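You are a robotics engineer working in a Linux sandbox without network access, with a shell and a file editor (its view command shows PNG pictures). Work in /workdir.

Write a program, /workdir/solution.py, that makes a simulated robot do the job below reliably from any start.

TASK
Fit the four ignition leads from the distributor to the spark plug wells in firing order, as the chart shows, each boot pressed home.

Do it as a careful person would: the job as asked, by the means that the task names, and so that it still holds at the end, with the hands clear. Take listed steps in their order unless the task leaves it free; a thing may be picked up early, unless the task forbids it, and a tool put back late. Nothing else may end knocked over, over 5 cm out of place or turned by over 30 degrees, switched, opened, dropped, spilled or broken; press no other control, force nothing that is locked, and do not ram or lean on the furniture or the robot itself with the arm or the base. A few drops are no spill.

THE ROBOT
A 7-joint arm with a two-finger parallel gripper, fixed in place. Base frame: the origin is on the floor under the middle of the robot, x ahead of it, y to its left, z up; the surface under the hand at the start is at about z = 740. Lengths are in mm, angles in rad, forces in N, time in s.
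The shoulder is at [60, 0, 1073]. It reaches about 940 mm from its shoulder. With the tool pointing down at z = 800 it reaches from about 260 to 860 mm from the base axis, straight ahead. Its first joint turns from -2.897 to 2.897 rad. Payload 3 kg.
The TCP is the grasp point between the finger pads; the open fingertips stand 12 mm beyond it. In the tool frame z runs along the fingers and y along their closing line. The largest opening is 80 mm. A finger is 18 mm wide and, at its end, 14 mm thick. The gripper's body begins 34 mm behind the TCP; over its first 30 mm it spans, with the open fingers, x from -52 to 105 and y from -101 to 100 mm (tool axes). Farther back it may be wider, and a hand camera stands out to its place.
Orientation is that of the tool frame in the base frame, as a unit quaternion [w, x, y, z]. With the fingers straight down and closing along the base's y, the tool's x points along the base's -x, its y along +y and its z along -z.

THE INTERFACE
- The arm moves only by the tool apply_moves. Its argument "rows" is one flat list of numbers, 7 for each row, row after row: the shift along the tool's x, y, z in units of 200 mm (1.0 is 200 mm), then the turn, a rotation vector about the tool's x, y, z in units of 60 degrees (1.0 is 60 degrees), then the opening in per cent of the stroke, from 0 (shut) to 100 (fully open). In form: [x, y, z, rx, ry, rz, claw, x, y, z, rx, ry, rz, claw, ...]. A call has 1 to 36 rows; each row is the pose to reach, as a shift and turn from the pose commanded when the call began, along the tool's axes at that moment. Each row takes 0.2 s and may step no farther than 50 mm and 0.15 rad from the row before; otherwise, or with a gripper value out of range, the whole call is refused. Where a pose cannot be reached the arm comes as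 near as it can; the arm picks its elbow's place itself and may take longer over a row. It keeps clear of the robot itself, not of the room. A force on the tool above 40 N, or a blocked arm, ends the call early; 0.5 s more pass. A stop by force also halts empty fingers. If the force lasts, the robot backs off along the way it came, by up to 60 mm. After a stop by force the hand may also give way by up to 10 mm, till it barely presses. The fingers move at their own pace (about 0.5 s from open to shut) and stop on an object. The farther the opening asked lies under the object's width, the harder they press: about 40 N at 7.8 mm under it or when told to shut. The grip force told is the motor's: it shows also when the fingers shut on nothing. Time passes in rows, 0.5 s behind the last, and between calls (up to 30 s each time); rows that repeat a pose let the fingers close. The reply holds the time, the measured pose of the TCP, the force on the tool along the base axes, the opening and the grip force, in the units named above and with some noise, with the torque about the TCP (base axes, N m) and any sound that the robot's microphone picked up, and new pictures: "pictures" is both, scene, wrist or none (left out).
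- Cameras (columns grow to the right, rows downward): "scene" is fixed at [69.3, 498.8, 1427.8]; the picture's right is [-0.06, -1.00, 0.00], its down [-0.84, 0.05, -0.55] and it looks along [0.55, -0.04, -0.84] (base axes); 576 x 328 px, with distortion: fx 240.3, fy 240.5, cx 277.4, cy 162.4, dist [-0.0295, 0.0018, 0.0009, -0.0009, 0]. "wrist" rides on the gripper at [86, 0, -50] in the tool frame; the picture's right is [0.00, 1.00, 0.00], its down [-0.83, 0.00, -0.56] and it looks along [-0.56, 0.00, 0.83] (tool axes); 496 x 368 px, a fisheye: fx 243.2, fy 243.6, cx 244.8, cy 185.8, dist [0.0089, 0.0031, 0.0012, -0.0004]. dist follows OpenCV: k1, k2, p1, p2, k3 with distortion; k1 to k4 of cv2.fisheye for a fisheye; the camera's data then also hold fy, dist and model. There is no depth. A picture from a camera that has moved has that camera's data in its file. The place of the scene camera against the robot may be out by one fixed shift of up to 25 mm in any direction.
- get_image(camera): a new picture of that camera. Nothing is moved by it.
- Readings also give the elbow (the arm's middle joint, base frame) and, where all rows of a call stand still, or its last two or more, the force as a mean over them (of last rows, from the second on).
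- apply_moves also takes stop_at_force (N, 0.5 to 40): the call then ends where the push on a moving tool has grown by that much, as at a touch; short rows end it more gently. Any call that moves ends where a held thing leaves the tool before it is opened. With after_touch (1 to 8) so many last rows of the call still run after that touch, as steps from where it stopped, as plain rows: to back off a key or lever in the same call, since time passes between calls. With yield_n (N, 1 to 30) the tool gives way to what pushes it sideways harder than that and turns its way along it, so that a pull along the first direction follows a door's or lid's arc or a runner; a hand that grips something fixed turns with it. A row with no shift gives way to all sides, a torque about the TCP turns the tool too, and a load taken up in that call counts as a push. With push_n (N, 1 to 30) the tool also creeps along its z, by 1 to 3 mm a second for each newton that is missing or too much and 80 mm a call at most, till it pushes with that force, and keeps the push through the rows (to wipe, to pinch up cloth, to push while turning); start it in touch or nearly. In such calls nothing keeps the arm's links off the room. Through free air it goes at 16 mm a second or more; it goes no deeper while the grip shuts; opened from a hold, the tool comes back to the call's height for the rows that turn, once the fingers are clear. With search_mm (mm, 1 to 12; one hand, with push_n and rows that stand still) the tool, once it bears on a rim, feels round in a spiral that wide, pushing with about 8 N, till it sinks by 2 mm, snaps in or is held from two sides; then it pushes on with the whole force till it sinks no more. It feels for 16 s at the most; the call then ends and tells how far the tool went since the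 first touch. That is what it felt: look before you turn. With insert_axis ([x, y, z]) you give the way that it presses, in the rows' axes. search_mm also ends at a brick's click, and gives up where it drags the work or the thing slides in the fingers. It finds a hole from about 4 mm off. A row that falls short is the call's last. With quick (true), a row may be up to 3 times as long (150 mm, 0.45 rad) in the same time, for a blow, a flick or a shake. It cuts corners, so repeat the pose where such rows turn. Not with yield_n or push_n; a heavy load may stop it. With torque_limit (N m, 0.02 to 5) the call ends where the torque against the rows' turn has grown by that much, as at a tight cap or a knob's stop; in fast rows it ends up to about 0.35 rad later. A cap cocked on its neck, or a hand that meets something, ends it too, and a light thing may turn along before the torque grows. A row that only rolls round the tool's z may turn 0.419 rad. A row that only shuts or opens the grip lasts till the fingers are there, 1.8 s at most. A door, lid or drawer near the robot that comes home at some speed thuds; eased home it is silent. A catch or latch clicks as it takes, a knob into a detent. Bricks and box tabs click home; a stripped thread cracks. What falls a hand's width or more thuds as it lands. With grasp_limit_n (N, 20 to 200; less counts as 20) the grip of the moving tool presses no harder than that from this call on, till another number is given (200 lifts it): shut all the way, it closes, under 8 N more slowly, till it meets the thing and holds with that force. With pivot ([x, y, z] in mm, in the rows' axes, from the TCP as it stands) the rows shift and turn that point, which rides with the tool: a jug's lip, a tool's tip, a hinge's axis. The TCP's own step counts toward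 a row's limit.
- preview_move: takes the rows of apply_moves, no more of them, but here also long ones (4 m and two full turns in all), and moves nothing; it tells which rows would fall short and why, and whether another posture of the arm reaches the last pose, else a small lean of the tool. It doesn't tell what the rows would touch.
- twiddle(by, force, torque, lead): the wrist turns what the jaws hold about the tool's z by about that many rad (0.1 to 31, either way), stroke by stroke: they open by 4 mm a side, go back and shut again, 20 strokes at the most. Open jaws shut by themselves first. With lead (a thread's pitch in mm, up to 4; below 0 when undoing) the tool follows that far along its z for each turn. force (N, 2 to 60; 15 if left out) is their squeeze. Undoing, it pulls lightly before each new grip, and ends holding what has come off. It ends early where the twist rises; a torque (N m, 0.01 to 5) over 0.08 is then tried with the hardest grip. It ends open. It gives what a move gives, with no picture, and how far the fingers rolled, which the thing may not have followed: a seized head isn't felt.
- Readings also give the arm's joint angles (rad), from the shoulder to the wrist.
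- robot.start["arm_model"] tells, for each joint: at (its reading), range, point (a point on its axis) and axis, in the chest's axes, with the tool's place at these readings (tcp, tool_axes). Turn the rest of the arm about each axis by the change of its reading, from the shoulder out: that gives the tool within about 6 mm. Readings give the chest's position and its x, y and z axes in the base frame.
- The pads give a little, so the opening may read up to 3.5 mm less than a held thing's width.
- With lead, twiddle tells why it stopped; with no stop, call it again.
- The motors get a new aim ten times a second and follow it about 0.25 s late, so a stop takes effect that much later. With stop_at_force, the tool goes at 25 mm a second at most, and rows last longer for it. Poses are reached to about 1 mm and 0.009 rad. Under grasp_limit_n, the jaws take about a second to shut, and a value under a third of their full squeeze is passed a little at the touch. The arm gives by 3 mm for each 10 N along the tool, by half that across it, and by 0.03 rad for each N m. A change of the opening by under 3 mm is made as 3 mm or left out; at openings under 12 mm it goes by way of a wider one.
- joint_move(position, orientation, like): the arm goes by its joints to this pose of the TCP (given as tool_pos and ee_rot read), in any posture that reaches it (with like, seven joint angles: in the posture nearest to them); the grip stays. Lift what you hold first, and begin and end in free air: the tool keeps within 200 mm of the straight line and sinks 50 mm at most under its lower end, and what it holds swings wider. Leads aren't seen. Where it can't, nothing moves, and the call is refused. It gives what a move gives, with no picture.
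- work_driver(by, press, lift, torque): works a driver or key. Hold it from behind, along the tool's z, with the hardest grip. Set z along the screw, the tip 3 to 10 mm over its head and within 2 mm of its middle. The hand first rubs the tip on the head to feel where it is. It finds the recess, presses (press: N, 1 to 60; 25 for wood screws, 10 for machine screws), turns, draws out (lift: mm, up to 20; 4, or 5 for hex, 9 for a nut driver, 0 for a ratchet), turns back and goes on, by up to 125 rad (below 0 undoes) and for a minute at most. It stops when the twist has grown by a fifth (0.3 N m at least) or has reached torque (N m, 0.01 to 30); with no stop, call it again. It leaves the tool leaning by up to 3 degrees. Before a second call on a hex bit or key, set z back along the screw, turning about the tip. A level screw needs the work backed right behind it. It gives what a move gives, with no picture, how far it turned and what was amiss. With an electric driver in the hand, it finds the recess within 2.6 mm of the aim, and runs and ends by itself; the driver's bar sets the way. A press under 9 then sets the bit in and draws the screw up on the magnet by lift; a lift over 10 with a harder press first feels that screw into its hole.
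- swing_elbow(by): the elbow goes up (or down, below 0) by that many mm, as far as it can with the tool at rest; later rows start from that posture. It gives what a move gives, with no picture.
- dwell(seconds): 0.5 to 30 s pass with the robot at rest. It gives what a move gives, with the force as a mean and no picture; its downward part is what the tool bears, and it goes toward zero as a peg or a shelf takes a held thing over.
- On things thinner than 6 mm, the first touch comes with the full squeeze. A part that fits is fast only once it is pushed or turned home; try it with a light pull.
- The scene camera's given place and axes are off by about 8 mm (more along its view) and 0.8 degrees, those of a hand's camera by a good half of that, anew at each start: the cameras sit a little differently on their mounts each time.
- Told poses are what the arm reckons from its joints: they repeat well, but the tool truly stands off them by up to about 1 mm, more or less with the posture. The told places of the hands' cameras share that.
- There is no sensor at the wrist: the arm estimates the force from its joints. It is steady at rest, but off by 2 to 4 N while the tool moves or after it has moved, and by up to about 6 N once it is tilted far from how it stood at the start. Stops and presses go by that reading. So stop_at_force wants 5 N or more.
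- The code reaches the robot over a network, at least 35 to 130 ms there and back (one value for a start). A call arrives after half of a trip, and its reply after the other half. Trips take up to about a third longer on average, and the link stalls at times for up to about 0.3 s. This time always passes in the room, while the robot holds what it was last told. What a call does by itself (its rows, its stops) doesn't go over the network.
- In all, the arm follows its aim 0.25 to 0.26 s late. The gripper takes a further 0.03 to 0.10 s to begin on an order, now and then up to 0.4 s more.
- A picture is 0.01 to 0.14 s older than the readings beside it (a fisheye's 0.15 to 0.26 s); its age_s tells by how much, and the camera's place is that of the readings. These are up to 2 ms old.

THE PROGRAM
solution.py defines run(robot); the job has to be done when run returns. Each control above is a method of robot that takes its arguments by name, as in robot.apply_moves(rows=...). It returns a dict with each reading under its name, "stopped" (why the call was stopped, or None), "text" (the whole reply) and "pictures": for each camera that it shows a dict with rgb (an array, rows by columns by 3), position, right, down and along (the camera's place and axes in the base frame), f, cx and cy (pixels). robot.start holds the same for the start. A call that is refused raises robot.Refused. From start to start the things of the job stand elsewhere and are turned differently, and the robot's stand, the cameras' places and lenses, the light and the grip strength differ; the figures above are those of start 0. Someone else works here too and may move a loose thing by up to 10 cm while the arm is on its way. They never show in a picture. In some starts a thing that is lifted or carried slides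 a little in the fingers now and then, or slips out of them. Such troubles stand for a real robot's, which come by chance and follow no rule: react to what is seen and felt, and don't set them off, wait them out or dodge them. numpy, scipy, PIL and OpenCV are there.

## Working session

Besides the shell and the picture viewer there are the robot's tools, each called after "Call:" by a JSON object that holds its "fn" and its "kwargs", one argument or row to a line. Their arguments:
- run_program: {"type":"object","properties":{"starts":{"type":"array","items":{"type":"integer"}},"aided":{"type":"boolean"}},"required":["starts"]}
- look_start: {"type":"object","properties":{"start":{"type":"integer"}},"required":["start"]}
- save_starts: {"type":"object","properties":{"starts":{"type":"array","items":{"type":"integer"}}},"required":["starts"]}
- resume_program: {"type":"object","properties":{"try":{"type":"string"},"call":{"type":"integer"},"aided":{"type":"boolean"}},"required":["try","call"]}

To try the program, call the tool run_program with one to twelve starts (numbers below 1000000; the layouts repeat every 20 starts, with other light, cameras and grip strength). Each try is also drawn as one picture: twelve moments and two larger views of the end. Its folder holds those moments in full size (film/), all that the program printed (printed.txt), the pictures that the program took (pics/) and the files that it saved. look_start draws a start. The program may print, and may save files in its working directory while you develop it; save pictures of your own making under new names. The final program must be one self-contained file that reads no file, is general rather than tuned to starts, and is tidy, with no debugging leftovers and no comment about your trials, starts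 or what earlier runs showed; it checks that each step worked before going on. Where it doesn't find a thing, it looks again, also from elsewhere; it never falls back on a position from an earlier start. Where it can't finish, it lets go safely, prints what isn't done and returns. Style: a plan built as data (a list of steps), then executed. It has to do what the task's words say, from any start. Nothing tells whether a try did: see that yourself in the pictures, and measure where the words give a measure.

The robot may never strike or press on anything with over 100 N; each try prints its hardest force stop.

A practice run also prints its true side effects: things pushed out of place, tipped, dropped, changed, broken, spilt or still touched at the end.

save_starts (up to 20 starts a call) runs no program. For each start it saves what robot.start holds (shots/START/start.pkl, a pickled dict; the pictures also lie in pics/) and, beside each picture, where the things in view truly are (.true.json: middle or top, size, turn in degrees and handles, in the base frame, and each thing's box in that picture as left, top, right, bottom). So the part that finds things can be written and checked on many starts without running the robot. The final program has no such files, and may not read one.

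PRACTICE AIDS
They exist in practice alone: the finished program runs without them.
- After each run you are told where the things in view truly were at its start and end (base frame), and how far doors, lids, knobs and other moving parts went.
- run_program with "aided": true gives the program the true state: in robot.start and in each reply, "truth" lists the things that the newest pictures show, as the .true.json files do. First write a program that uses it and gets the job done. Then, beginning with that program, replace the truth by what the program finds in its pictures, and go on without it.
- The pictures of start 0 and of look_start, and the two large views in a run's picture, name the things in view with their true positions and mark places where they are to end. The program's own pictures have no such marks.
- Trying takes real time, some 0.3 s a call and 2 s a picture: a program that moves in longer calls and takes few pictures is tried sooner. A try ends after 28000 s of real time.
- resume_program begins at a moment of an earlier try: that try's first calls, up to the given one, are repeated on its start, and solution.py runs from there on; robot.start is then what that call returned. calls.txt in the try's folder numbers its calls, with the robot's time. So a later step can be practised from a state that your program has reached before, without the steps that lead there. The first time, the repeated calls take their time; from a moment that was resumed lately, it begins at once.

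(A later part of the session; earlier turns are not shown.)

```bash
cd /workdir && cat src/h2_scout.py
```

```text
# ---------------------------------------------------------------- looking

# Each sight is a target and the place to see it from, in the engine frame.
TABLE_SIGHTS = (((-380, 30, -60), (-380, -90, 220)), ((-330, 30, -60), (-170, -40, 230)), ((0, -20, 0), (0, -130, 330)),
                ((330, 30, -60), (170, -40, 230)), ((380, 30, -60), (380, -90, 220)))
ENGINE_SIGHTS = (((20, 40, 70), (190, -110, 250)), ((0, 50, 70), (0, -130, 330)),
                 ((-20, 40, 70), (-190, -110, 250)), ((0, 70, 70), (0, 70, 380)))
MEASURING_SIGHTS = ((-70, -10, 220), (-90, 20, 230), (0, -40, 190), (60, 0, 210), (90, 20, 230), (130, -25, 200))  # heading, tilt, range
HOME_WITHIN = 4.0


class Scout:
    """Takes the wrist camera round and keeps what is known of the room up to date."""

    def __init__(self, hand):
        self.hand, self.arm, self.room, self.planner = hand, hand.arm, hand.room, hand.planner
        self.engine_views = []
        self.pops = 0  # how many had been heard when the seated boots were last looked at

    def look(self, target, eye, axes=None):
        """A view of a target from near this eye point, in a list; none if there is no such place."""
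        for pose, joints in self.planner.viewpoints(target, eye + 25 * self.hand.variation(3), axes):
            self.hand.reach(pose, joints)
            if self.arm.opening < 80:
                self.arm.set_jaws(80)
            return [self.arm.photo()]
        return []

    def look_round(self, sights):
        sights = self.room.engine.world(sights)
        backward = norm(sights[-1, 1] - self.arm.pose[0]) < norm(sights[0, 1] - self.arm.pose[0])
        return [view for sight in sights[::-1 if backward else 1] for view in self.look(*sight)]

    def look_closely(self, target, spread=1.1):
        toward = azimuth_of(self.arm.kinematics.shoulder - target)
        return [view for side in (-spread, spread) for view in self.look(target, target + 130 * level(toward + side) + 150 * UP)]

    def engine_guesses(self):
        """Places where the engine may stand: in both cameras' pictures, then as the hand's camera goes round."""
        arm, kinematics = self.arm, self.arm.kinematics
        yield from sorted((spot_engine(arm.photo(camera)) for camera in ("wrist", "scene")), key=lambda found: -found[1])
        for bearing in span(-90, 90, 45) * DEG + 0.2 * self.hand.variation(1):
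            place = at_height(kinematics.shoulder + 420 * level(bearing), TABLE_Z + HIGH + 30)
            arm.travel(self.planner.through(arm.pose, (place, lean(bearing, -0.2))))
            yield spot_engine(arm.photo())

    def find_engine(self):
        for guess, score in self.engine_guesses():
            if score > 0.3:
                self.room.place(guess)
                for view in self.look_round([((0, 40, 0), (0, -20, 350))]):
                    engine, score = spot_engine(view)
                    note("engine", score)  # DEV
                    if score > 0.65:
                        self.arm.gains = white_balance(view, engine)
                        return self.room.place(engine)
        raise Trouble("the engine is not in sight")

    def measure_engine(self):
        room, views = self.room, []
        target = room.engine.world([0, 40, 10])
        for heading, tilt, distance in MEASURING_SIGHTS:
            axes = lean(room.engine.azimuth + heading * DEG, tilt * DEG)
            views += self.look(target, target - distance * axes @ CAMERA_SIGHT, axes)
        views += self.look_round([((0, 140, 0), (0, -30, 300))])
        self.arm.mount, engine, room.sockets = calibrate(views, room.engine)
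        room.place(engine, spot_chart(views, engine))
        self.engine_views = views

    def read_wiring(self):
        room, chart = self.room, self.room.chart
        views = self.engine_views
        views += self.look(chart.world([0, 30, 60]), chart.world([0, -230, 270]), lean(chart.azimuth, 15 * DEG))
        wells, towers = room.sockets[:4], room.sockets[4:]
        first, firing_order = collared_tower(views, towers), read_chart(views, chart)
        for number, tower in enumerate((1, 2, 0, 3)):
            room.seats[number, PLUG] = Boot(PLUG, wells[firing_order[(tower - first) % 4] - 1], -UP)
            room.seats[number, PIN] = Boot(PIN, towers[tower], -UP)

    def sight_of_free_boots(self, views, seated):
        return Sight([view.without([boot.corners() for boot in seated]) for view in views], self.room.engine)

    def places_on_engine(self):
        places = self.room.engine.world(lattice(span(-300, 300, 6), span(-180, 240, 6), span(-62, 82, 6)))
        return places[self.room.engine_distance(places) > 4]

    def survey_table(self):
        """Find the loose leads: on the table or, if one is missing there, on the engine. Gives the views."""
        room = self.room
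        seated = [seat for key, seat in room.seats.items() if room.is_home(*key)]
        views = self.look_round(TABLE_SIGHTS)
        room.map_table(Sight(views, room.engine))
        places = room.engine.world(lattice(span(-680, 680, 5), span(-330, 330, 5), [-60]))
        places = places[room.engine_distance(places) > 0]
        room.loose = self.sight_of_free_boots(views, seated).leads_among(places)
        if len(room.leads) < 4:
            views += self.look_round(ENGINE_SIGHTS)
            room.loose = self.sight_of_free_boots(views, seated).leads_among(np.concatenate([places, self.places_on_engine()]))
        note("  loose", ["".join(kind.name[0] for kind in lead.boots) + str(lead.side) for lead in room.loose]); note_state(self, "loose")  # DEV
        if not room.loose:
            raise Trouble("no loose lead is in sight")
        return views

    def study(self, lead, target, views):
        """Look closely at a place on a loose lead, and bring the lead's shape up to date."""
        sight = Sight(views + self.look_closely(target), self.room.engine)
        for kind, boot in lead.boots.items():
            boot, score = sight.search(kind, boot.row[None])[0]
            if score < 0.4:
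                raise Trouble("the lead is no longer where it was")
            lead.boots[kind] = sight.laid_flat(sight.refine(boot))
            if kind is PLUG: note_truth("study", lead.boots[kind])  # DEV
        lead.line = sight.trace(*lead.boots.values())

    def watch_leads(self):
        """Look over the engine: see how deep each boot sits in its seat, and find those that are in none."""
        room = self.room
        views = self.look_round(ENGINE_SIGHTS)
        for number, lead in room.fitted.items():
            views += [view for kind, boot in lead.boots.items() if not room.is_home(number, kind)
                      for view in self.look_closely(boot.tail)]
        sight = Sight(views, room.engine)
        entered = {number: [boot for kind in (PLUG, PIN) for boot in self.in_seat(sight, number, kind)] for number in room.fitted}
        self.pops = self.arm.heard["pop"]
        for number, boots in entered.items():
            lead = room.fitted[number]
            if len(boots) == 1:
                boots = boots + self.free_end(views, sum(entered.values(), []), lead, boots[0])
            if boots:
                lead.boots, lead.line = {boot.kind: boot for boot in boots}, sight.trace(*boots)
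            else:
                room.loose.append(room.fitted.pop(number))
        note_state(self, "watch")  # DEV

    def in_seat(self, sight, number, kind):
        """A boot that was put into its seat, in a list, as it shows now; none if it isn't there.

        One that has snapped is home until a pop is heard. Else it must not stand out, and must have been pressed hard.
        """
        room, lead, seat = self.room, self.room.fitted[number], self.room.seats[number, kind]
        if room.is_home(number, kind) and self.arm.heard["pop"] == self.pops and sight.presence(seat) > 0.5:
            return [seat]
        if room.is_entered(number, kind):
            firm = room.is_home(number, kind) or lead.grasps[kind] > 2
            for rise in (sight.standout(seat, room.boot_distance(but=lead.boots[kind])), 0):
                if sight.presence(seat.raised(rise)) > 1:
                    return [seat if firm and rise < HOME_WITHIN else seat.raised(max(rise, HOME_WITHIN))]
        return []

    def free_end(self, views, seated, lead, anchor):
        """The boot at the other end of the cable from this seated one, in a list; none if it doesn't show clearly."""
        room, kind = self.room, other_kind(anchor.kind)
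        known = ball_distance([boot.balls() for other in room.loose for boot in other.boots.values()])
        places = self.places_on_engine()
        places = places[known(places) > 0]
        watched = lead.boots.get(kind, anchor).tail
        for reach in (130, CABLE_LENGTH, CABLE_LENGTH):
            sight, whole = self.sight_of_free_boots(views, seated), Sight(views, room.engine)
            found = [Lead({anchor.kind: anchor, kind: boot}, whole.trace(anchor, boot))
                     for boot in sight.boots_among(places[norm(places - anchor.tail) < reach], [kind])]
            best = max(found, key=whole.support, default=None)
            boot = best.boots[kind] if best and whole.support(best) > LEAST_SUPPORT else None
            note("  free", [round(whole.support(one), 2) for one in found], *([room.engine.local(boot.tip).round(), sight.is_clear(boot)] if boot else []))  # DEV
            if boot and (sight.is_clear(boot) or whole.support(best) > 0.45) and norm(boot.tail - watched) < 60:
                note_truth("free", boot)  # DEV
                return [boot]
            watched = boot.tail if boot else whole.trace(anchor)[-1]
            views += self.look_closely(watched, self.hand.random.uniform(0.5, 2))
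        return []
```

```bash
cd /workdir && cat src/g_plan.py
```

```text
# ---------------------------------------------------------------- planning moves

HIGH = 375.0  # a height of the TCP over the table that clears the chart and the fitted leads
GRIP_BACK = 19.0  # the fingers take a boot this far behind its shoulder
APPROACH = 60.0  # how far the open hand comes in on the table
SHORT_APPROACH = 32.0  # and among the arched cables
LEAST_PLAY = 7.0  # the open jaws are at least this much wider than what they take
WELL_ANGLES = (40, 45, -70, -80)  # between fingers and boot: holds that suit both the table and the wells
LIFT_ANGLES = (90, -90, 70, -70, 55, 110, -110, -125, -140)
STANDING_ANGLES = {50: 0, 40: 3, 60: 2, 30: 30, -40: 25, -50: 15, -60: 10, -75: 10}  # and their prices


def stacked(paths):
    return np.array([[pose[0] for pose in path] for path in paths]), np.array([[pose[1] for pose in path] for path in paths])


def held_boot(kind, angle, offset):
    """A boot in the tool frame: at an angle to the fingers, its axis this far toward their tips."""
    axis = np.array([np.sin(angle), 0, np.cos(angle)])
    return Boot(kind, GRIP_BACK * axis - offset * hand_side(axis), axis)


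def holds_at(kind, angles):
    return [held_boot(kind, angle * DEG, offset) for angle in angles for offset in ((4, 10) if kind is CABLE else (2, 7.3))]


def standing_holds(kind):
    """The holds for a boot that stands, each with its price."""
    return {held: price for angle, price in STANDING_ANGLES.items() for held in holds_at(kind, [angle])}


def hand_side(axis):
    """The direction, in the tool frame, from a held boot's axis to the hand."""
    return np.sign(axis[0]) * unit([axis[2], 0, -axis[0]])


def way_out(held):
    """The direction, in the tool frame, in which the open hand leaves a boot."""
    return unit(hand_side(held.axis) - UP)


def loop_side(held, side):
    """The direction, in the tool frame, from a held plug boot to its lead's other boot."""
    return side * np.sign(held.axis[0]) * np.array([0, 1, 0])


def hang_of(held, side):
    """Where, in the tool frame, a lead's other boot hangs beside a plug boot that is held upright."""
    return 47 * loop_side(held, side) - 3 * hand_side(held.axis)


def poses_round(held, boot, step):
    """Tool poses all round a boot's axis in which it would sit in the hand as held does."""
    first, second = across(boot.axis)
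    rolls = np.arange(0, 360, step)[:, None] * DEG
    closing = np.cos(rolls) * first + np.sin(rolls) * second
    outer = np.stack(np.broadcast_arrays(boot.axis, closing, np.cross(boot.axis, closing)), -1)
    axes = outer @ np.array([held.axis, [0, 1, 0], np.cross(held.axis, [0, 1, 0])])
    return boot.shoulder - axes @ held.shoulder, axes


def aligned(axes, held, boot):
    """The tool pose, turned least from these axes, that puts the held boot where this boot is."""
    axes = turn(swing(axes @ held.axis, boot.axis)) @ axes
    return boot.shoulder - axes @ held.shoulder, axes


def swept(distance, places, axes, parts, way):
    """The clearance at these poses and at three more along a way from each."""
    return np.array([clearance(distance, places + share * way, axes, parts) for share in (0, 0.25, 0.6, 1)])


def at_height(place, height):
    return np.append(place[:2], height)


def shortfall(gap, wanted):
    return np.maximum(wanted - gap, 0)


@dataclass
class Option:
    """One way to hold a boot at one end of a move."""
    held: Boot
    pose: tuple
    cost: float
    opening: float = 0

    def drawn_back(self, distance):
        """The pose with the open hand so far off the boot."""
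        return self.pose[0] + distance * self.pose[1] @ way_out(self.held), self.pose[1]

    @property
    def hover(self):
        """The pose with the boot's tip just over its seat."""
        return self.pose[0] + UP * (self.held.kind.tip_length + 8), self.pose[1]

    def is_like(self, other):
        return self.held is other.held and np.sum(self.pose[1] * other.pose[1]) > 2.95 and norm(self.pose[0] - other.pose[0]) < 40


@dataclass
class Move:
    """A planned path of the hand with a boot, the open hand's way in to its start, and the posture to begin in."""
    held: Boot
    path: list
    cost: float
    way_in: list = field(default_factory=list)
    opening: float = 0
    joints: np.ndarray = None
    landing: np.ndarray = None

    @property
    def poses(self):
        return self.way_in + self.path


class Planner:
    def __init__(self, arm, room):
        self.arm, self.room, self.kinematics = arm, room, arm.kinematics

    def within_reach(self, options, limit=500):
        """The cheapest options that the arm reaches, dearer where it has to strain."""
        options = sorted(options, key=lambda option: option.cost)[:limit]
        if not options:
            return []
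        _, ease = self.kinematics.postures(*stacked([[option.pose] for option in options]), STANCES[:5])
        return [replace(option, cost=option.cost + 30 * shortfall(room, 0.2)) for option, room in zip(options, ease) if room > 0.08]

    def grasps(self, lead, boot, holds):
        """The ways to take a boot in these holds, which are given with a price each."""
        room = self.room
        fingers, body = hand_balls(2 * boot.kind.radius + LEAST_PLAY)
        hand, shutting = np.concatenate([fingers, body]), np.concatenate([fingers, hand_balls(0)[0]])
        cable = lead.cable_balls()
        boots, others, own = room.boot_distance(but=boot), room.cable_distance(but=lead), ball_distance([cable])
        stray = ball_distance([cable[norm(np.cross(cable[:, :3] - boot.shoulder, boot.axis)) > 9]])
        options = []
        for held, price in holds.items():
            places, axes = poses_round(held, boot, 7.5)
            way = APPROACH * axes @ way_out(held)
            body_gap, finger_gap = (swept(room.solid_distance, places, axes, part, way).min(0) for part in (body, fingers))
            free = (body_gap > 3) & (finger_gap > 0.8)
            places, axes, way = places[free], axes[free], way[free]
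            spare = np.clip(swept(boots, places, axes, fingers, way).min(0) - 2, 0, 3)
            cost = (price + norm(held.at(-GRIP_BACK)) / 2 + shortfall(body_gap[free], 8) + 5 * shortfall(finger_gap[free], 2.5)
                    + 8 * shortfall(swept(boots, places, axes, hand, way).min(0), 3) + shortfall(spare, 3)
                    + 1.5 * shortfall(swept(own, places, axes, hand, way), 3).sum(0)
                    + 0.3 * shortfall(swept(others, places, axes, body, way), 5).sum(0)
                    + sum(6 * shortfall(clearance(distance, places, axes, shutting), 2) for distance in (boots, others, stray))
                    + sum((norm(places - missed[0]) < 25) * (15 + 30 * (axes[..., 2] @ missed[1][:, 2] > 0.8)) for missed in room.missed))
            options += [Option(held, pose, total, 2 * (boot.kind.radius + more) + LEAST_PLAY)
                        for *pose, total, more in zip(places, axes, cost, spare)]
        return self.within_reach(options)

    def seatings(self, seat, holds, lead=None, boot=None):
        """The ways to hold a boot, in these holds, as it goes down into its seat."""
        room = self.room
        fingers, body = hand_balls(2 * seat.kind.radius + 6)
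        hand = np.concatenate([fingers, body])
        boots, cables = room.boot_distance(but=boot), room.cable_distance(but=lead)
        options = []
        for held in holds:
            places, axes = poses_round(held, seat, 7.5)
            way = 40 * axes @ way_out(held)
            gap = clearance(room.solid_distance, places, axes, body)
            cost = (shortfall(gap, 15) + shortfall(clearance(room.solid_distance, places + way, axes, body), 5) / 4
                    + 8 * shortfall(clearance(boots, places, axes, hand), 4)
                    + 0.25 * shortfall(swept(cables, places, axes, hand, 110 * UP), 8).sum(0))
            options += [Option(held, pose, price) for *pose, price, free in zip(places, axes, cost, gap > 4) if free]
        return self.within_reach(options)

    def through(self, *poses):
        """A path through these poses with knots close together."""
        path = [poses[0]]
        for start, goal in zip(poses, poses[1:]):
            length = norm(goal[0] - start[0]) / 35 + norm(rotvec_of(start[1].T @ goal[1])) / 0.25
            path += self.kinematics.arc(start, goal, np.linspace(0, 1, int(length) + 2)[1:])
        return path

    def workable(self, moves):
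        """Those moves that the arm can go through, each with its posture, the best first."""
        if not moves:
            return []
        longest = max(len(move.poses) for move in moves)
        places, axes = stacked([move.poses + move.path[-1:] * (longest - len(move.poses)) for move in moves])
        for move, *path, posture, ease in zip(moves, places, axes, *self.kinematics.postures(places, axes)):
            free = clearance(self.room.solid_distance, *path, hand_balls(0)[1]).min() > 3
            move.joints = posture
            move.cost += 80 * shortfall(ease, 0.2) if ease > 0.08 and free else np.inf
        return sorted((move for move in moves if np.isfinite(move.cost)), key=lambda move: move.cost)

    def aloft(self, pose):
        """A pose high over this one, with the fingers down, and drawn toward the engine if it is far out."""
        place, axes = pose
        way = np.linspace(place, self.room.engine.world([0, -90, 0]), 30)
        near = np.append(norm((way - self.kinematics.shoulder)[:-1, :2]) < 660, True)
        return at_height(way[near.argmax()], self.room.table + HIGH), turn(swing(axes[:, 2], -UP)) @ axes

    def way_down(self, grasp, drop):
        """The open hand's way to a boot. Among the cables it comes from above, lest the fingers thread a loop."""
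        if grasp.pose[0][2] < self.room.table + 30:
            return [grasp.drawn_back(APPROACH)]
        place, axes = grasp.drawn_back(SHORT_APPROACH)
        return self.through(self.aloft((place, axes)), (place + drop * UP, axes), (place, axes))

    def pickups(self, lead, boot, holds):
        """Moves that lift a lead by a boot."""
        grasps = sorted(self.grasps(lead, boot, holds), key=lambda grasp: grasp.cost)[:16]
        return self.workable([Move(grasp.held, self.through(grasp.pose, grasp.hover, self.aloft(grasp.pose)), grasp.cost,
                                   self.way_down(grasp, 30), grasp.opening) for grasp in grasps])

    def layings(self, held, start):
        """Moves that lay a lifted lead on a free part of the table, where it is easy to take."""
        room, shoulder, moves = self.room, self.kinematics.shoulder, []
        cases = lattice(span(-600, 600, 25), span(-250, 200, 25), span(-50, 50, 25) * DEG)
        spots = room.engine.world(cases * [1, 1, 0]) + (held.kind.radius + 1 - COVER_HEIGHT) * UP
        frames = np.column_stack([spots, azimuth_of(spots - shoulder) + cases[:, 2]])
        lead_area = placed(frames, lattice((-45, 0, 45), span(-30, 190, 44), [0]))
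        hand_area = placed(frames, lattice((-105, 0, 105), span(-20, 140, 40), [45]))
        others = np.minimum(room.boot_distance()(lead_area), room.cable_distance()(lead_area))
        cost = (np.abs(norm((spots - shoulder)[:, :2]) - 500) / 8 + 8 * np.abs(cases[:, 2]) + norm((spots - start)[:, :2]) / 20
                + shortfall(room.table_margin(lead_area).min(1), 45) + shortfall(others, 25).sum(1) / 8
                + shortfall(room.solid_distance(hand_area).min(1), 20)
                + shortfall(room.engine_distance(lead_area).min(1), 20) / 2)
        for index in np.argsort(cost)[:30]:
            places, axes = poses_round(held, Boot(held.kind, spots[index], -level(frames[index, 3])), 90)
            upper = (axes @ hand_side(held.axis))[:, 2].argmax()
            end = Option(held, (places[upper], axes[upper]), cost[index])
            moves.append(Move(held, self.through(self.aloft(end.pose), end.hover) + [end.pose], end.cost))
        return self.workable(moves)

    def standing_places(self, seat):
        """Places on the cover where a lead's free boot can stand beside this seat, and the cost of each."""
        room = self.room
        local = lattice(span(-140, 140, 4), span(-28, 28, 4), [0])
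        spots = room.engine.world(local)
        apart = norm((spots - seat.shoulder)[:, :2])
        column = spots[:, None] + span(30, 180, 30)[:, None] * UP
        others = ball_distance([boot.balls() for key, boot in room.seats.items() if room.is_home(*key)])
        cost = (shortfall(apart, 51) + shortfall(56, apart) + 0.7 * shortfall(others(spots + 20 * UP), 29)
                + 0.15 * shortfall(room.cable_distance()(column), 20).sum(1) + 0.1 * np.abs(local[:, 1])
                + 0.3 * shortfall(norm(local[:, None] - WELLS).min(1), 14) + 0.6 * shortfall(16, np.abs(local[:, 1])))
        return spots[cost < cost.min() + 25], cost[cost < cost.min() + 25]

    def landings(self, number, holds, side):
        """Ways to seat a plug boot, each with a place for the other boot, which hangs to this side of it.

        The nearer that side is to the lead's tower, the less the cable is twisted in the end.
        """
        seat, tower = (self.room.seats[number, kind] for kind in (PLUG, PIN))
        spots, costs = self.standing_places(seat)
        options = []
        for seating in self.seatings(seat, holds):
            beside = azimuth_of(seating.pose[1] @ hang_of(seating.held, side))
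            cost = (costs + 30 * shortfall(0.05, np.abs(wrap(azimuth_of(spots - seat.shoulder) - beside)))
                    + 6 * abs(wrap(azimuth_of(tower.shoulder - seat.shoulder) - beside)))
            options.append((replace(seating, cost=seating.cost + cost.min()), spots[cost.argmin()]))
        return sorted(options, key=lambda pair: pair[0].cost)

    def deliveries(self, number, holds, side, bulk, start):
        """Moves that bring a lifted plug boot to its well, and set its other boot down beside it on the way.

        A bent lead, whose bulk lies in another direction than usual, is tilted to hang as usual.
        """
        moves = []
        for seating, spot in self.landings(number, holds, side):
            held, (end, axes) = seating.held, seating.pose
            if sum(move.held is held for move in moves) < 12:
                usual = unit(0.3 * loop_side(held, side) - held.axis)
                toward_hand = hand_side(held.axis)
                tilted = axes @ turn(swing(bulk @ [held.axis, np.cross(held.axis, toward_hand), toward_hand], usual))
                over = spot - axes @ hang_of(held, side) - tilted @ held.tip
                before = over + 45 * axes @ toward_hand
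                first = turn(UP * np.subtract(*azimuth_of(np.array([start, end]) - self.kinematics.shoulder))) @ axes
                descent = at_height(before, start[2]), before + 150 * UP, over + 90 * UP, over + 12 * UP
                path = self.through((start, turn(swing(first[:, 2], -UP)) @ first), *((place, tilted) for place in descent), seating.hover)
                moves.append(Move(held, path + [seating.pose], seating.cost, landing=spot))
        return self.workable(moves)

    def well_holds(self, number, lead):
        """The holds in which a loose lead's plug boot can go into this well, each with its price."""
        start = self.room.engine.world([0, -30, HIGH - COVER_HEIGHT])
        moves = self.deliveries(number, holds_at(PLUG, WELL_ANGLES), lead.side, lead.bulk(), start) if PLUG in lead.boots else []
        return {move.held: move.cost - moves[0].cost + 8 * (move.held.axis[0] < 0) for move in reversed(moves)}

    def liftings(self, lead, well_holds):
        """Moves that lift a loose lead, the best first: in a hold for the well or, at a price, in any other."""
        moves = self.pickups(lead, lead.boots[PLUG], well_holds) if well_holds else []
        for boot in [*lead.boots.values(), *lead.cable_pieces()]:
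            price = {PLUG: 35, PIN: 50, CABLE: 80}[boot.kind]
            if all(move.cost > price + 10 for move in moves):
                moves += self.pickups(lead, boot, {held: price + 5 * abs(held.axis[2]) for held in holds_at(boot.kind, LIFT_ANGLES)})
        return sorted(moves, key=lambda move: move.cost)

    def tethered_paths(self, grasp, seating, anchor, sweep, upright):
        """Ways of a boot to its seat, each with a price: round its anchor by this sweep, as high as its cable lets it."""
        (start, start_axes), (end, end_axes) = grasp.pose, seating.pose
        top = 55 + max([end[2]] + [lead.line[:, 2].max() for lead in self.room.leads if anchor not in lead.boots.values()])
        first, chord = ((place - anchor.tail) * [1, 1, 0] for place in (start, end))
        for detour, beyond in product((0, 70, -70), (0, 45)):
            via = 0.7 * chord + detour * unit(np.cross(UP, chord))
            angles = azimuth_of(first) + span(0.25, 0.75, 0.25) * (sweep + wrap(azimuth_of(via) - azimuth_of(chord)))
            track = np.array([first, *max(norm(first), 60) * level(angles), via, chord + beyond * end_axes @ hand_side(grasp.held.axis)])
            progress = np.cumsum(np.append(0, norm(np.diff(track, axis=0)) / 100 + np.abs(wrap(np.diff(azimuth_of(track))))))
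            rises = np.minimum(235 * np.sqrt(np.maximum(1 - (norm(track) / 275) ** 2, 0.07)), top - anchor.tail[2])
            turns = [turn(upright * swing(axes[:, 2], -UP)) @ axes
                     for _, axes in self.kinematics.arc(grasp.pose, seating.pose, progress / progress[-1])]
            way = self.through(grasp.pose, (start + 40 * UP, start_axes), *zip(anchor.tail + track + rises[:, None] * UP, turns),
                               (seating.hover[0] + 20 * UP, end_axes), seating.hover)
            yield way + [seating.pose], (abs(detour) + beyond) / 25 + 2 * upright

    def winding(self, options, anchor):
        """For each option: the wrist's heading, and how far round from straight ahead the cable's fixed end lies."""
        places, axes = (array[:, 0] for array in stacked([[option.pose] for option in options]))
        bearing, _, _, heading = self.kinematics.polar(places, axes).T[:4]
        facing = bearing + heading + np.pi * (options[0].held.axis[0] < 0)
        return facing, wrap(azimuth_of(anchor.tail - places) - facing)

    def pairings(self, grasps, seatings, anchor):
        """The best pairs of a grasp and a seating in one hold, each with its cost and its sweep round the anchor.

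        It costs more where the cable has to go round the hand or is left twisted.
        """
        (facing, aside), (end_facing, end_aside) = self.winding(grasps, anchor), self.winding(seatings, anchor)
        sweep = wrap((end_facing + end_aside)[None] - (facing + aside)[:, None])
        sweep = np.array([sweep, sweep - 2 * np.pi * np.sign(sweep)])
        spin = end_facing[None] - facing[:, None]
        cost = (np.add.outer([option.cost for option in grasps], [option.cost for option in seatings])
                + 25 * (shortfall(1.7, np.abs(aside))[:, None] + shortfall(1.5, np.abs(aside[:, None] + sweep - spin)))
                + 4 * np.abs(spin) + 2 * np.abs(sweep))
        return [(cost[way, i, j], grasps[i], seatings[j], sweep[way, i, j]) for way, i, j in np.argwhere(cost < cost.min() + 40)]

    def transfers(self, lead, boot, seat, anchor):
        """Moves that take a boot to its seat while the lead's other boot, the anchor, is seated."""
        holds = standing_holds(boot.kind)
        grasps = self.grasps(lead, boot, holds)
        seatings = self.seatings(seat, {grasp.held: None for grasp in grasps}, lead, boot)
        note("   options", len(grasps), min([g.cost for g in grasps] + [999]), len(seatings), min([g.cost for g in seatings] + [999]))  # DEV
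        pairs = []
        for held in holds:
            starts, ends = ([option for option in options if option.held is held] for options in (grasps, seatings))
            chosen = []
            for pair in sorted(self.pairings(starts, ends, anchor), key=lambda pair: pair[0]) if starts and ends else ():
                if len(chosen) < 10 and not any(pair[1].is_like(other[1]) and pair[2].is_like(other[2]) for other in chosen):
                    chosen.append(pair)
            pairs += chosen
        boots, cables = self.room.boot_distance(but=boot), self.room.cable_distance(but=lead)
        moves = []
        for (cost, grasp, end, sweep), upright in product(sorted(pairs, key=lambda pair: pair[0])[:60], (0, 1)):
            parts = np.concatenate([*hand_balls(2 * boot.kind.radius), grasp.held.balls()])
            ways = []
            for path, price in self.tethered_paths(grasp, end, anchor, sweep, upright):
                places, axes = (array[0] for array in stacked([path[1:-1]]))
                price += sum(weight * shortfall(clearance(distance, places, axes, parts), 3).sum()
                             for distance, weight in ((boots, 3), (cables, 0.2)))
                ways.append((path, cost + price))
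            moves.append(Move(grasp.held, *min(ways, key=lambda way: way[1]), self.way_down(grasp, 40 if upright else 130), grasp.opening))
        return self.workable(moves)

    def pressings(self, lead, boot, seat):
        """Moves that take a boot that stands in its seat's mouth and press it down."""
        grasps = sorted(self.grasps(lead, boot, standing_holds(boot.kind)), key=lambda grasp: grasp.cost)[:60]
        return self.workable([Move(grasp.held, [grasp.pose, aligned(grasp.pose[1], grasp.held, seat)], grasp.cost,
                                   self.way_down(grasp, 60), grasp.opening) for grasp in grasps])

    def route_gap(self, route):
        """The least gap between anything and the hand, its load or the forearm, on straight ways between postures."""
        joints = np.concatenate([np.linspace(a, b, 4 + int(np.abs(b - a).max() / 0.04)) for a, b in zip(route, route[1:])])
        places, axes, points, _ = self.kinematics.forward(joints)
        distance = self.room.any_distance()
        hand = np.concatenate(hand_balls(self.arm.opening))
        to_column = norm((carried(places, axes, hand) - self.kinematics.shoulder)[..., :2]) - hand[:, 3] - 110
        over_load = places[:, 2].min() - self.room.table - HIGH + 50 if self.arm.holding else np.inf
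        return min(clearance(distance, places, axes, hand).min(), to_column.min(), over_load,
                   distance(np.linspace(points[:, 3], points[:, 5], 5)).min() - 75,
                   norm(points[:, 3, :2] - self.kinematics.mast).min() - 90)

    def routes(self, goal):
        """Ways through free air to a posture, as lists of postures, the best first."""
        kinematics, start = self.kinematics, self.arm.joints
        ends = np.array([start, goal])
        places, axes, _, _ = kinematics.forward(ends)
        bearing, reach, _, heading = kinematics.polar(places, axes).T[:4]
        above = kinematics.shoulder * [1, 1, 0] + np.clip(reach, 400, 660)[:, None] * level(bearing)
        above[:, 2] = np.maximum(places[:, 2], self.room.table + HIGH)
        raised = kinematics.solve(above, axes, ends)[0]
        plain = kinematics.postures(above[:, None] + 30 * UP, lean(bearing + np.clip(heading, -1.6, 3.1), 0)[:, None], STANCES[:1])[0]
        routes = [[goal], [raised[1], goal], [raised[0], goal], [*raised, goal], [raised[0], *plain, raised[1], goal]]
        way = stacked([kinematics.arc(*zip(above, axes), (0.25, 0.5, 0.75))])
        between, error = kinematics.solve(way[0][0], way[1][0], np.linspace(*raised, 5)[1:-1])
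        if kinematics.ease(between, error).min() > 0.05:
            routes.append([raised[0], *between, raised[1], goal])
        wanted = min(30, self.route_gap([start, start]) - 2, self.route_gap([goal, goal]) - 2)
        return sorted(routes, key=lambda route: shortfall(self.route_gap([start] + route), wanted) + 0.1 * len(route))

    def viewpoints(self, target, eye, axes=None):
        """Poses, each with its posture, that show a target from as near to this eye point as may be."""
        bearing = azimuth_of(eye - self.kinematics.shoulder)
        angles = lattice(span(-100, 180, 20) * DEG, span(-50, 30, 10) * DEG) if axes is None else np.zeros((1, 2))
        axes = lean(bearing + angles[:, 0], angles[:, 1:]) if axes is None else axes[None]
        shifts = lattice((0, -50, -100, -160, -230, 60, 130), (0, 40, 90, 150, -50)) @ np.array([level(bearing), UP])
        eyes, axes = np.repeat(eye + shifts, len(axes), 0), np.tile(axes, (len(shifts), 1, 1))
        places = eyes - axes @ CAMERA_PLACE
        askew = np.arccos(np.clip(np.sum(unit(target - eyes) * (axes @ CAMERA_SIGHT), 1), -1, 1))
        cost = np.add.outer(norm(shifts) / 100, np.abs(angles + [0, 0.3]) @ [0.2, 0.2]).ravel() + 3 * askew ** 2
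        cost += shortfall(clearance(self.room.any_distance(), places, axes, np.concatenate(hand_balls(80))), 25)
        cost += shortfall(norm((places - 150 * axes[..., 2] - self.kinematics.shoulder)[:, :2]), 290) / 20
        for batch in np.array_split(np.argsort(cost), 1 + len(cost) // 60):
            joints, ease = self.kinematics.postures(places[batch, None], axes[batch, None], STANCES[:3])
            for index, posture in zip(batch[ease > 0.15], joints[ease > 0.15]):
                if cost[index] < 8:
                    yield (places[index], axes[index]), posture
```

```bash
cd /workdir && cat src/d_leads.py
```

```text
# ---------------------------------------------------------------- finding the leads

BOOT_BACK = 34.0  # from a boot's shoulder back to where the cable leaves it
CABLE_RADIUS = 3.5
CABLE_LENGTH = 344.0
TRACE_STEP = 8.0
LEAST_SUPPORT = 0.12


@dataclass(frozen=True)
class Kind:
    name: str
    radius: float
    tip_radius: float
    tip_length: float
    tip_colour: str


PLUG = Kind("plug boot", 9.5, 6.0, 28.0, "rubber")
PIN = Kind("distributor boot", 8.0, 3.25, 15.0, "brass")
CABLE = Kind("cable", CABLE_RADIUS, CABLE_RADIUS, 8.0, "cable")  # a piece of cable is taken like a thin boot


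def other_kind(kind):
    return PIN if kind is PLUG else PLUG


@dataclass(eq=False)
class Boot:
    """A boot by the middle of its shoulder and the direction of its tip."""
    kind: Kind
    shoulder: np.ndarray
    axis: np.ndarray

    def at(self, along):
        return self.shoulder + np.multiply.outer(along, self.axis)

    @property
    def tip(self):
        return self.at(self.kind.tip_length)

    @property
    def tail(self):
        return self.at(-BOOT_BACK)

    @property
    def row(self):
        return np.concatenate([self.at(-12), self.axis])

    def balls(self):
        body, tip = span(-27, -3, 6), span(4, self.kind.tip_length - 4, 6)
        radii = np.repeat([self.kind.radius, self.kind.tip_radius], [len(body), len(tip)])
        return np.column_stack([self.at(np.concatenate([body, tip])), radii])

    def corners(self):
        """Points round the body, for masking it."""
        ring = level(span(0, 330, 30) * DEG)[:, :2] @ across(self.axis)
        rings = (0, self.kind.radius), (8 - BOOT_BACK, self.kind.radius), (2 - BOOT_BACK, CABLE_RADIUS)
        return np.concatenate([self.at(along) + radius * ring for along, radius in rings])

    def raised(self, height):
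        return Boot(self.kind, self.shoulder + height * UP, self.axis)

    def into(self, pose):
        return Boot(self.kind, (self.shoulder - pose[0]) @ pose[1], self.axis @ pose[1])

    def out_of(self, pose):
        return Boot(self.kind, pose[0] + pose[1] @ self.shoulder, pose[1] @ self.axis)


@dataclass(eq=False)
class Lead:
    """A lead's boots by their kind, as far as they were seen, and its cable's centre line from the first of them."""
    boots: dict
    line: np.ndarray
    grasps: Counter = field(default_factory=Counter)  # how often each boot was taken on the engine

    @property
    def side(self):
        """1 if the cable runs off to the left of the plug boot, seen from its tip and from above, else -1."""
        plug = self.boots.get(PLUG) or self.boots[PIN]
        return 1 if np.cross(plug.axis, plug.shoulder - self.line[-4:].mean(0))[2] > 0 else -1

    def bulk(self, up=UP):
        """Where the cable lies from the plug boot: along its axis, across it, and toward a hand that comes from up."""
        axis = self.boots[PLUG].axis
        sideways = unit(np.cross(axis, up))
        return np.array([axis, sideways, np.cross(sideways, axis)]) @ unit(self.line.mean(0) - self.line[0])

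    def cable_pieces(self):
        return [Boot(CABLE, self.line[index + 2], unit(self.line[index + 2] - self.line[index - 2]))
                for index in range(5, len(self.line) - 5, 6)]

    def lies_under(self, other):
        """Whether the other lead crosses over this one."""
        mine, others = (np.concatenate([lead.cable_balls()] + [boot.balls() for boot in lead.boots.values()]) for lead in (self, other))
        apart = others[:, None] - mine
        crossing = norm(apart[..., :2]) < 6
        return crossing.any() and apart[crossing, 2].mean() > 0

    def cable_balls(self):
        points = np.concatenate([self.line, (self.line[1:] + self.line[:-1]) / 2])
        return np.column_stack([points, np.full(len(points), CABLE_RADIUS)])


def boot_of(kind, row):
    return Boot(kind, row[:3] + 12 * unit(row[3:]), unit(row[3:]))


def arch(first, second):
    """The likely line of the cable between two boots that stand upright."""
    angles, chord = span(0, 180, 4)[:, None] * DEG, second.tail - first.tail
    height = np.sqrt(max(CABLE_LENGTH ** 2 - 1.2 * norm(chord) ** 2, 0)) / 2.15
    return first.tail + chord * (1 - np.cos(angles)) / 2 + height * np.sin(angles) * UP


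def box_distance(points, low, high):
    excess = np.maximum(np.array(low) - points, points - np.array(high))
    return norm(np.maximum(excess, 0)) + np.minimum(excess.max(-1), 0)


def solid_gap(local):
    """The distance from points in the engine frame to the valve cover or the table."""
    return np.minimum(box_distance(local, (-158, -45, -80), (158, 45, 0)), local[..., 2] + COVER_HEIGHT)


def directions(count):
    """Unit vectors spread evenly over the sphere."""
    height = 1 - (2 * np.arange(count) + 1) / count
    return np.sqrt(1 - height ** 2)[:, None] * level(2.39996 * np.arange(count)) + height[:, None] * UP


class Sight:
    """Several views of the room as it stands, and what they show together."""

    def __init__(self, views, engine):
        self.views, self.engine = views, engine

    def trust(self, view, points):
        """How much a view tells about these points: nothing if they are hidden, less from afar."""
        eye = self.engine.local(view.position)
        ray = self.engine.local(points) - eye + 1e-6
        weight = view.sample(view.seen, points) * np.minimum(1, 300 / norm(ray)) ** 2
        for box in (((-158, -45, -80), (158, 45, -2)), ((-33, 85, -80), (33, 151, 9))):
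            near, far = np.sort((np.array(box).reshape(2, *[1] * (ray.ndim - 1), 3) - eye) / ray, 0)
            weight = weight * (np.maximum(near.max(-1), 0) > np.minimum(far.min(-1), 1))
        return weight

    def vote(self, colour, points, doubt=0.3, along=None):
        """The share of the views that show this colour class at each point, or on a line along a direction."""
        weights = [self.trust(view, points) for view in self.views]
        if along is not None:
            weights = [weight * ramp(norm(np.cross(along, unit(points - view.position))), 0.1, 0.6)
                       for view, weight in zip(self.views, weights)]
        votes = sum(w * view.sample(getattr(view, colour), points) for view, w in zip(self.views, weights))
        return votes / (sum(weights) + doubt)

    def boot_match(self, kind, rows):
        """How well (up to 1) a boot shows in each of these poses, given as its middle and axis."""
        axis = unit(rows[:, 3:])
        shoulder = rows[:, :3] + 12 * axis
        radius, length = kind.radius, kind.tip_length
        terms = (("rubber", lattice((-25, -14, -3), (-0.7 * radius, 0.7 * radius)), 0.3),
                 (kind.tip_colour, lattice(length * np.array([0.35, 0.6, 0.82]), [0]), 0.2),
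                 ("cable", lattice((-37, -43), [0]), 0.25),
                 ("rubber", lattice((-20, -7), (-radius - 3.5, radius + 3.5)), -0.11),
                 ("rubber", np.concatenate([lattice([length / 2], (-kind.tip_radius - 5, kind.tip_radius + 5)),
                                            lattice([length + 5], (-2, 2))]), -0.14))
        totals, weights = np.zeros((len(terms), len(rows))), np.full((len(terms), len(rows)), 0.2)
        for view in self.views:
            toward = unit(view.position - shoulder)
            side, facing = np.cross(toward, axis), np.sum(toward * axis, 1)[:, None]
            trust = self.trust(view, rows[:, :3])[:, None]
            for index, (colour, pattern, share) in enumerate(terms):
                evidence = 2 * getattr(view, colour) - view.seen + view.cable * (share > 0 and colour != "cable")
                along = pattern[:, 0]
                points = shoulder[:, None] + pattern[:, :1] * axis[:, None] + pattern[:, 1:] * unit(side)[:, None]
                beyond = np.maximum(along, -26 - along)
                peeping = ramp(beyond * norm(side)[:, None] - radius * np.abs(facing), -1, 2)
                weight = trust * np.where((beyond > 0) & (along * facing < 0), peeping, 1)
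                totals[index] += (weight * view.sample(evidence, points)).mean(1)
                weights[index] += weight.mean(1)
        sunk = -solid_gap(self.engine.local(shoulder + length * axis))
        return [share for _, _, share in terms] @ (totals / weights) + 0.05 * ramp(sunk, -4, -1.5) - 0.35 * ramp(sunk, 1, 9)

    def search(self, kind, seeds, keep=8):
        """The boots that the best of these seed poses lead to, each with its score, the best first."""
        random = np.random.default_rng(0)
        rows = seeds[np.argsort(-self.boot_match(kind, seeds))[:keep]]
        for size in np.geomspace(4, 0.7, 7):
            moves = random.normal(size=(60, 6)) * np.repeat([size, size / 22], 3) * (np.arange(60) > 0)[:, None]
            tried = rows[:, None] + moves
            values = self.boot_match(kind, tried.reshape(-1, 6)).reshape(len(rows), -1)
            rows, scores = tried[np.arange(len(rows)), values.argmax(1)], values.max(1)
        return [(boot_of(kind, rows[index]), scores[index]) for index in np.argsort(-scores)]

    def seeds_among(self, places, axes):
        """The poses, at these places and with these axes, that show rubber with a cable behind it."""
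        places = places[self.vote("rubber", places) > 0.55]
        seeds = np.hstack([np.repeat(places, len(axes), 0), np.tile(axes, (len(places), 1))])
        return seeds[self.vote("cable", seeds[:, :3] - 28 * seeds[:, 3:]) > 0.4]

    def boots_among(self, places, kinds=(PLUG, PIN)):
        """All boots whose middle lies at one of these places."""
        seeds, found = self.seeds_among(places, directions(160)), []
        for kind in kinds if len(seeds) else ():
            scores = self.boot_match(kind, seeds)
            while scores.max() > 0.3:
                near = norm(seeds[:, :3] - seeds[scores.argmax(), :3]) < 17
                found.append(self.search(kind, seeds[near], keep=6)[0])
                scores[near] = 0
        boots = []
        for boot, score in sorted(found, key=lambda pair: -pair[1]):
            if score > 0.55 and all(norm(boot.balls()[:, None, :3] - other.balls()[:, :3]).min() > 7 for other in boots):
                boots.append(boot)
                note("    found", boot.kind.name, self.engine.local(boot.shoulder), boot.axis @ self.engine.axes, score)  # DEV
        return [self.laid_flat(self.refine(boot)) for boot in boots]

    def leads_among(self, places):
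        """All leads that have a boot at one of these places; boots are paired by the cable that shows between them."""
        boots, leads = self.boots_among(places), []
        pairs = [Lead({PLUG: plug, PIN: pin}, self.trace(plug, pin)) for plug, pin in permutations(boots, 2)
                 if plug.kind is PLUG and pin.kind is PIN and norm(plug.tail - pin.tail) < CABLE_LENGTH - 40]
        note("    pairs", [(round(norm(lead.line[0] - lead.line[-1])), round(self.support(lead), 2)) for lead in pairs])  # DEV
        for lead in sorted(pairs, key=self.support, reverse=True):
            if self.support(lead) > LEAST_SUPPORT and all(boot in boots for boot in lead.boots.values()):
                boots = [boot for boot in boots if boot not in lead.boots.values()]
                leads.append(lead)
        return leads + [Lead({boot.kind: boot}, self.trace(boot)) for boot in boots if self.is_clear(boot)]

    def is_clear(self, boot):
        return self.search(boot.kind, boot.row[None])[0][1] > 0.66

    def support(self, lead):
        """How well a lead's line follows a cable from boot to boot, without gaps or kinks."""
        votes = self.vote("ridge", np.linspace(lead.line[:-1], lead.line[1:], 3, endpoint=False))
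        kinks = np.sum(np.diff(lead.line, 2, axis=0) ** 2) / TRACE_STEP ** 2
        gap = norm(lead.line[-1] - list(lead.boots.values())[-1].tail)
        return (votes.mean() + votes.min()) / 2 - kinks / 15 - gap / 100

    def laid_flat(self, boot):
        """A boot that all but lies on the table is taken to lie on it."""
        middle, height = boot.at(-12), self.engine.origin[2] - COVER_HEIGHT + boot.kind.radius
        if abs(boot.axis[2]) > 0.11 or middle[2] > height + 4.5:
            return boot
        return boot_of(boot.kind, np.array([*middle[:2], height, *boot.axis[:2], 0]))

    def refine(self, boot, stiffness=0.25):
        """Fit a boot's outline to the edges in the views; stiffness holds it to its pose so far."""

        def moved(x):
            return boot_of(boot.kind, boot.row + x / [1, 1, 1, 25, 25, 25])

        def misfit(x):
            errors = [weight * np.sum((view.project(outline(moved(x), view)[0]) - pixels) * normals, 1)
                      for view, pixels, normals, weight in edges]
            return np.concatenate(errors + [stiffness * x])

        x = np.zeros(6)
        for reach in (2.6, 1.8, 1.3):
            edges = []
            for view in self.views:
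                points, outward, usable = outline(moved(x), view)
                pixels, normals, strength = nearest_edges(view, points, outward, reach)
                edges.append((view, pixels, normals, usable * strength * (self.trust(view, points) > 0.3)))
            x = least_squares(misfit, x, loss="soft_l1", f_scale=0.4).x
        return moved(x)

    def standout(self, seat, other_boots):
        """How far a boot stands out of its seat, told by where its cable begins."""
        rises, total = span(-3, seat.kind.tip_length - 2, 0.25), 0
        for view in self.views:
            toward = unit(view.position - seat.tail)
            points = seat.at(-BOOT_BACK - rises[:, None] - span(-4, 4, 0.5)) + CABLE_RADIUS * unit(toward * [1, 1, 0])
            open_sight = other_boots(points[:, ::8, None] + span(15, 90, 5)[:, None] * toward).min((1, 2)) > 0
            weight = open_sight * self.trust(view, points).min(1) * ramp(norm(toward[:2]), 0.25, 0.6)
            total = total + weight * ramp(view.sample(view.cable, points) @ np.sign(span(-4, 4, 0.5)) / 8, 0.3, 1)
        note("    standout", seat.kind.name, rises[total.argmax()], total.max())  # DEV
        return max(rises[total.argmax()], 0) if total.max() > 0.3 else 0

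    def presence(self, boot):
        """How well (up to 2) rubber, with a cable coming out of it, shows where this boot should be."""
        body, cable = boot.at(span(-30, -14, 4)), boot.at(span(-46, -38, 4))
        terms = (("rubber", body, 1), ("cable", body, 0.5), ("cable", cable, 1))
        return sum(share * self.vote(colour, points, 0.01).mean() for colour, points, share in terms)

    def trace(self, boot, other=None):
        """Follow the cable from a boot, toward its other boot if that is known; gives its centre line."""
        bends = np.concatenate([[[0, 0]]] + [size * level(span(0, 315, 45) * DEG + size)[:, :2] for size in (0.17, 0.4)])
        lines, headings, scores = boot.tail[None, None], -boot.axis[None], np.zeros(1)
        for remaining in span(CABLE_LENGTH - TRACE_STEP, 0, -TRACE_STEP):
            first, second = across(headings)
            tried = unit(headings[:, None] + bends[:, :1] * first[:, None] + bends[:, 1:] * second[:, None])
            points = lines[:, -1:] + TRACE_STEP * tried
            gains = self.vote("ridge", points, 0.8, tried) - 0.5 * norm(bends) ** 2
            gains -= ramp(self.engine.local(points)[..., 2] + COVER_HEIGHT, 3, -2)
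            if other is not None:
                lead_in = min(remaining, 12)
                gains -= np.maximum(norm(points - other.at(-BOOT_BACK - lead_in)) - remaining + lead_in - 8, 0) / 10
            totals = (scores[:, None] + gains).ravel()
            order = np.argsort(-totals)
            order = order[np.sort(np.unique(points.reshape(-1, 3)[order] // 2.5, axis=0, return_index=True)[1])][:120]
            lines = np.concatenate([lines[order // len(bends)], points.reshape(-1, 1, 3)[order]], 1)
            headings, scores = tried.reshape(-1, 3)[order], totals[order]
        return lines[0]


def outline(boot, view):
    """Points on a boot's outline in a view, the outward direction at each, and which of them can show."""
    kind, axis = boot.kind, boot.axis
    toward = unit(view.position - boot.shoulder)
    side = unit(np.cross(axis, toward))
    front = np.cross(side, axis)
    facing, broadside = toward @ axis, toward @ front
    along = np.concatenate([np.linspace(-23, -3, 7), np.linspace(3, kind.tip_length - 4, 7), [-37]])
    radii = np.repeat([kind.radius, kind.tip_radius, CABLE_RADIUS], [7, 7, 1])[:, None]
    beyond = np.where(along > 0, along, -26 - along)
    behind_body = (along * facing < 0) & (radii[:, 0] < kind.radius)
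    usable = ~behind_body | (beyond * broadside > kind.radius * abs(facing))
    end_on = unit(boot.tip - view.position) @ axis
    onward = axis * np.sqrt(1 - end_on ** 2) + front * end_on
    ends = [boot.at(kind.tip_length - 3) + (kind.tip_radius - 3) * np.sign(end_on) * front + 3 * onward,
            boot.tail + CABLE_RADIUS * front,
            boot.shoulder + (kind.tip_radius if facing > 0 else kind.radius) * front]
    end_use = [2.0 * (facing > -0.8), 2.0 * (-0.9 < facing < 0.6), 2.0 * (kind is PIN and abs(facing) < 0.8)]
    return (np.concatenate([boot.at(along) + radii * side, boot.at(along) - radii * side, ends]),
            np.array([side] * len(along) + [-side] * len(along) + [onward, onward, onward]),
            np.concatenate([usable, usable, end_use]))


def nearest_edges(view, points, outward, reach):
    """The strongest edge within reach (mm) of each point, the normal in the picture, and its strength."""
    pixels = view.project(points)
    per_mm = view.project(points + outward) - pixels
    normals = unit(per_mm)
    width = np.maximum(reach * norm(per_mm), 1.5)[:, None] * span(-1, 1, 0.05)
    line = pixels[:, None] + width[..., None] * normals[:, None]
    contrast = norm(pick(view.opponent, line + 0.8 * normals[:, None]) - pick(view.opponent, line - 0.8 * normals[:, None]))
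    best = contrast.argmax(1)
    inside = (best > 0) & (best < width.shape[1] - 1)
    return line[np.arange(len(line)), best], normals, inside * ramp(contrast.max(1), 5, 22)
```

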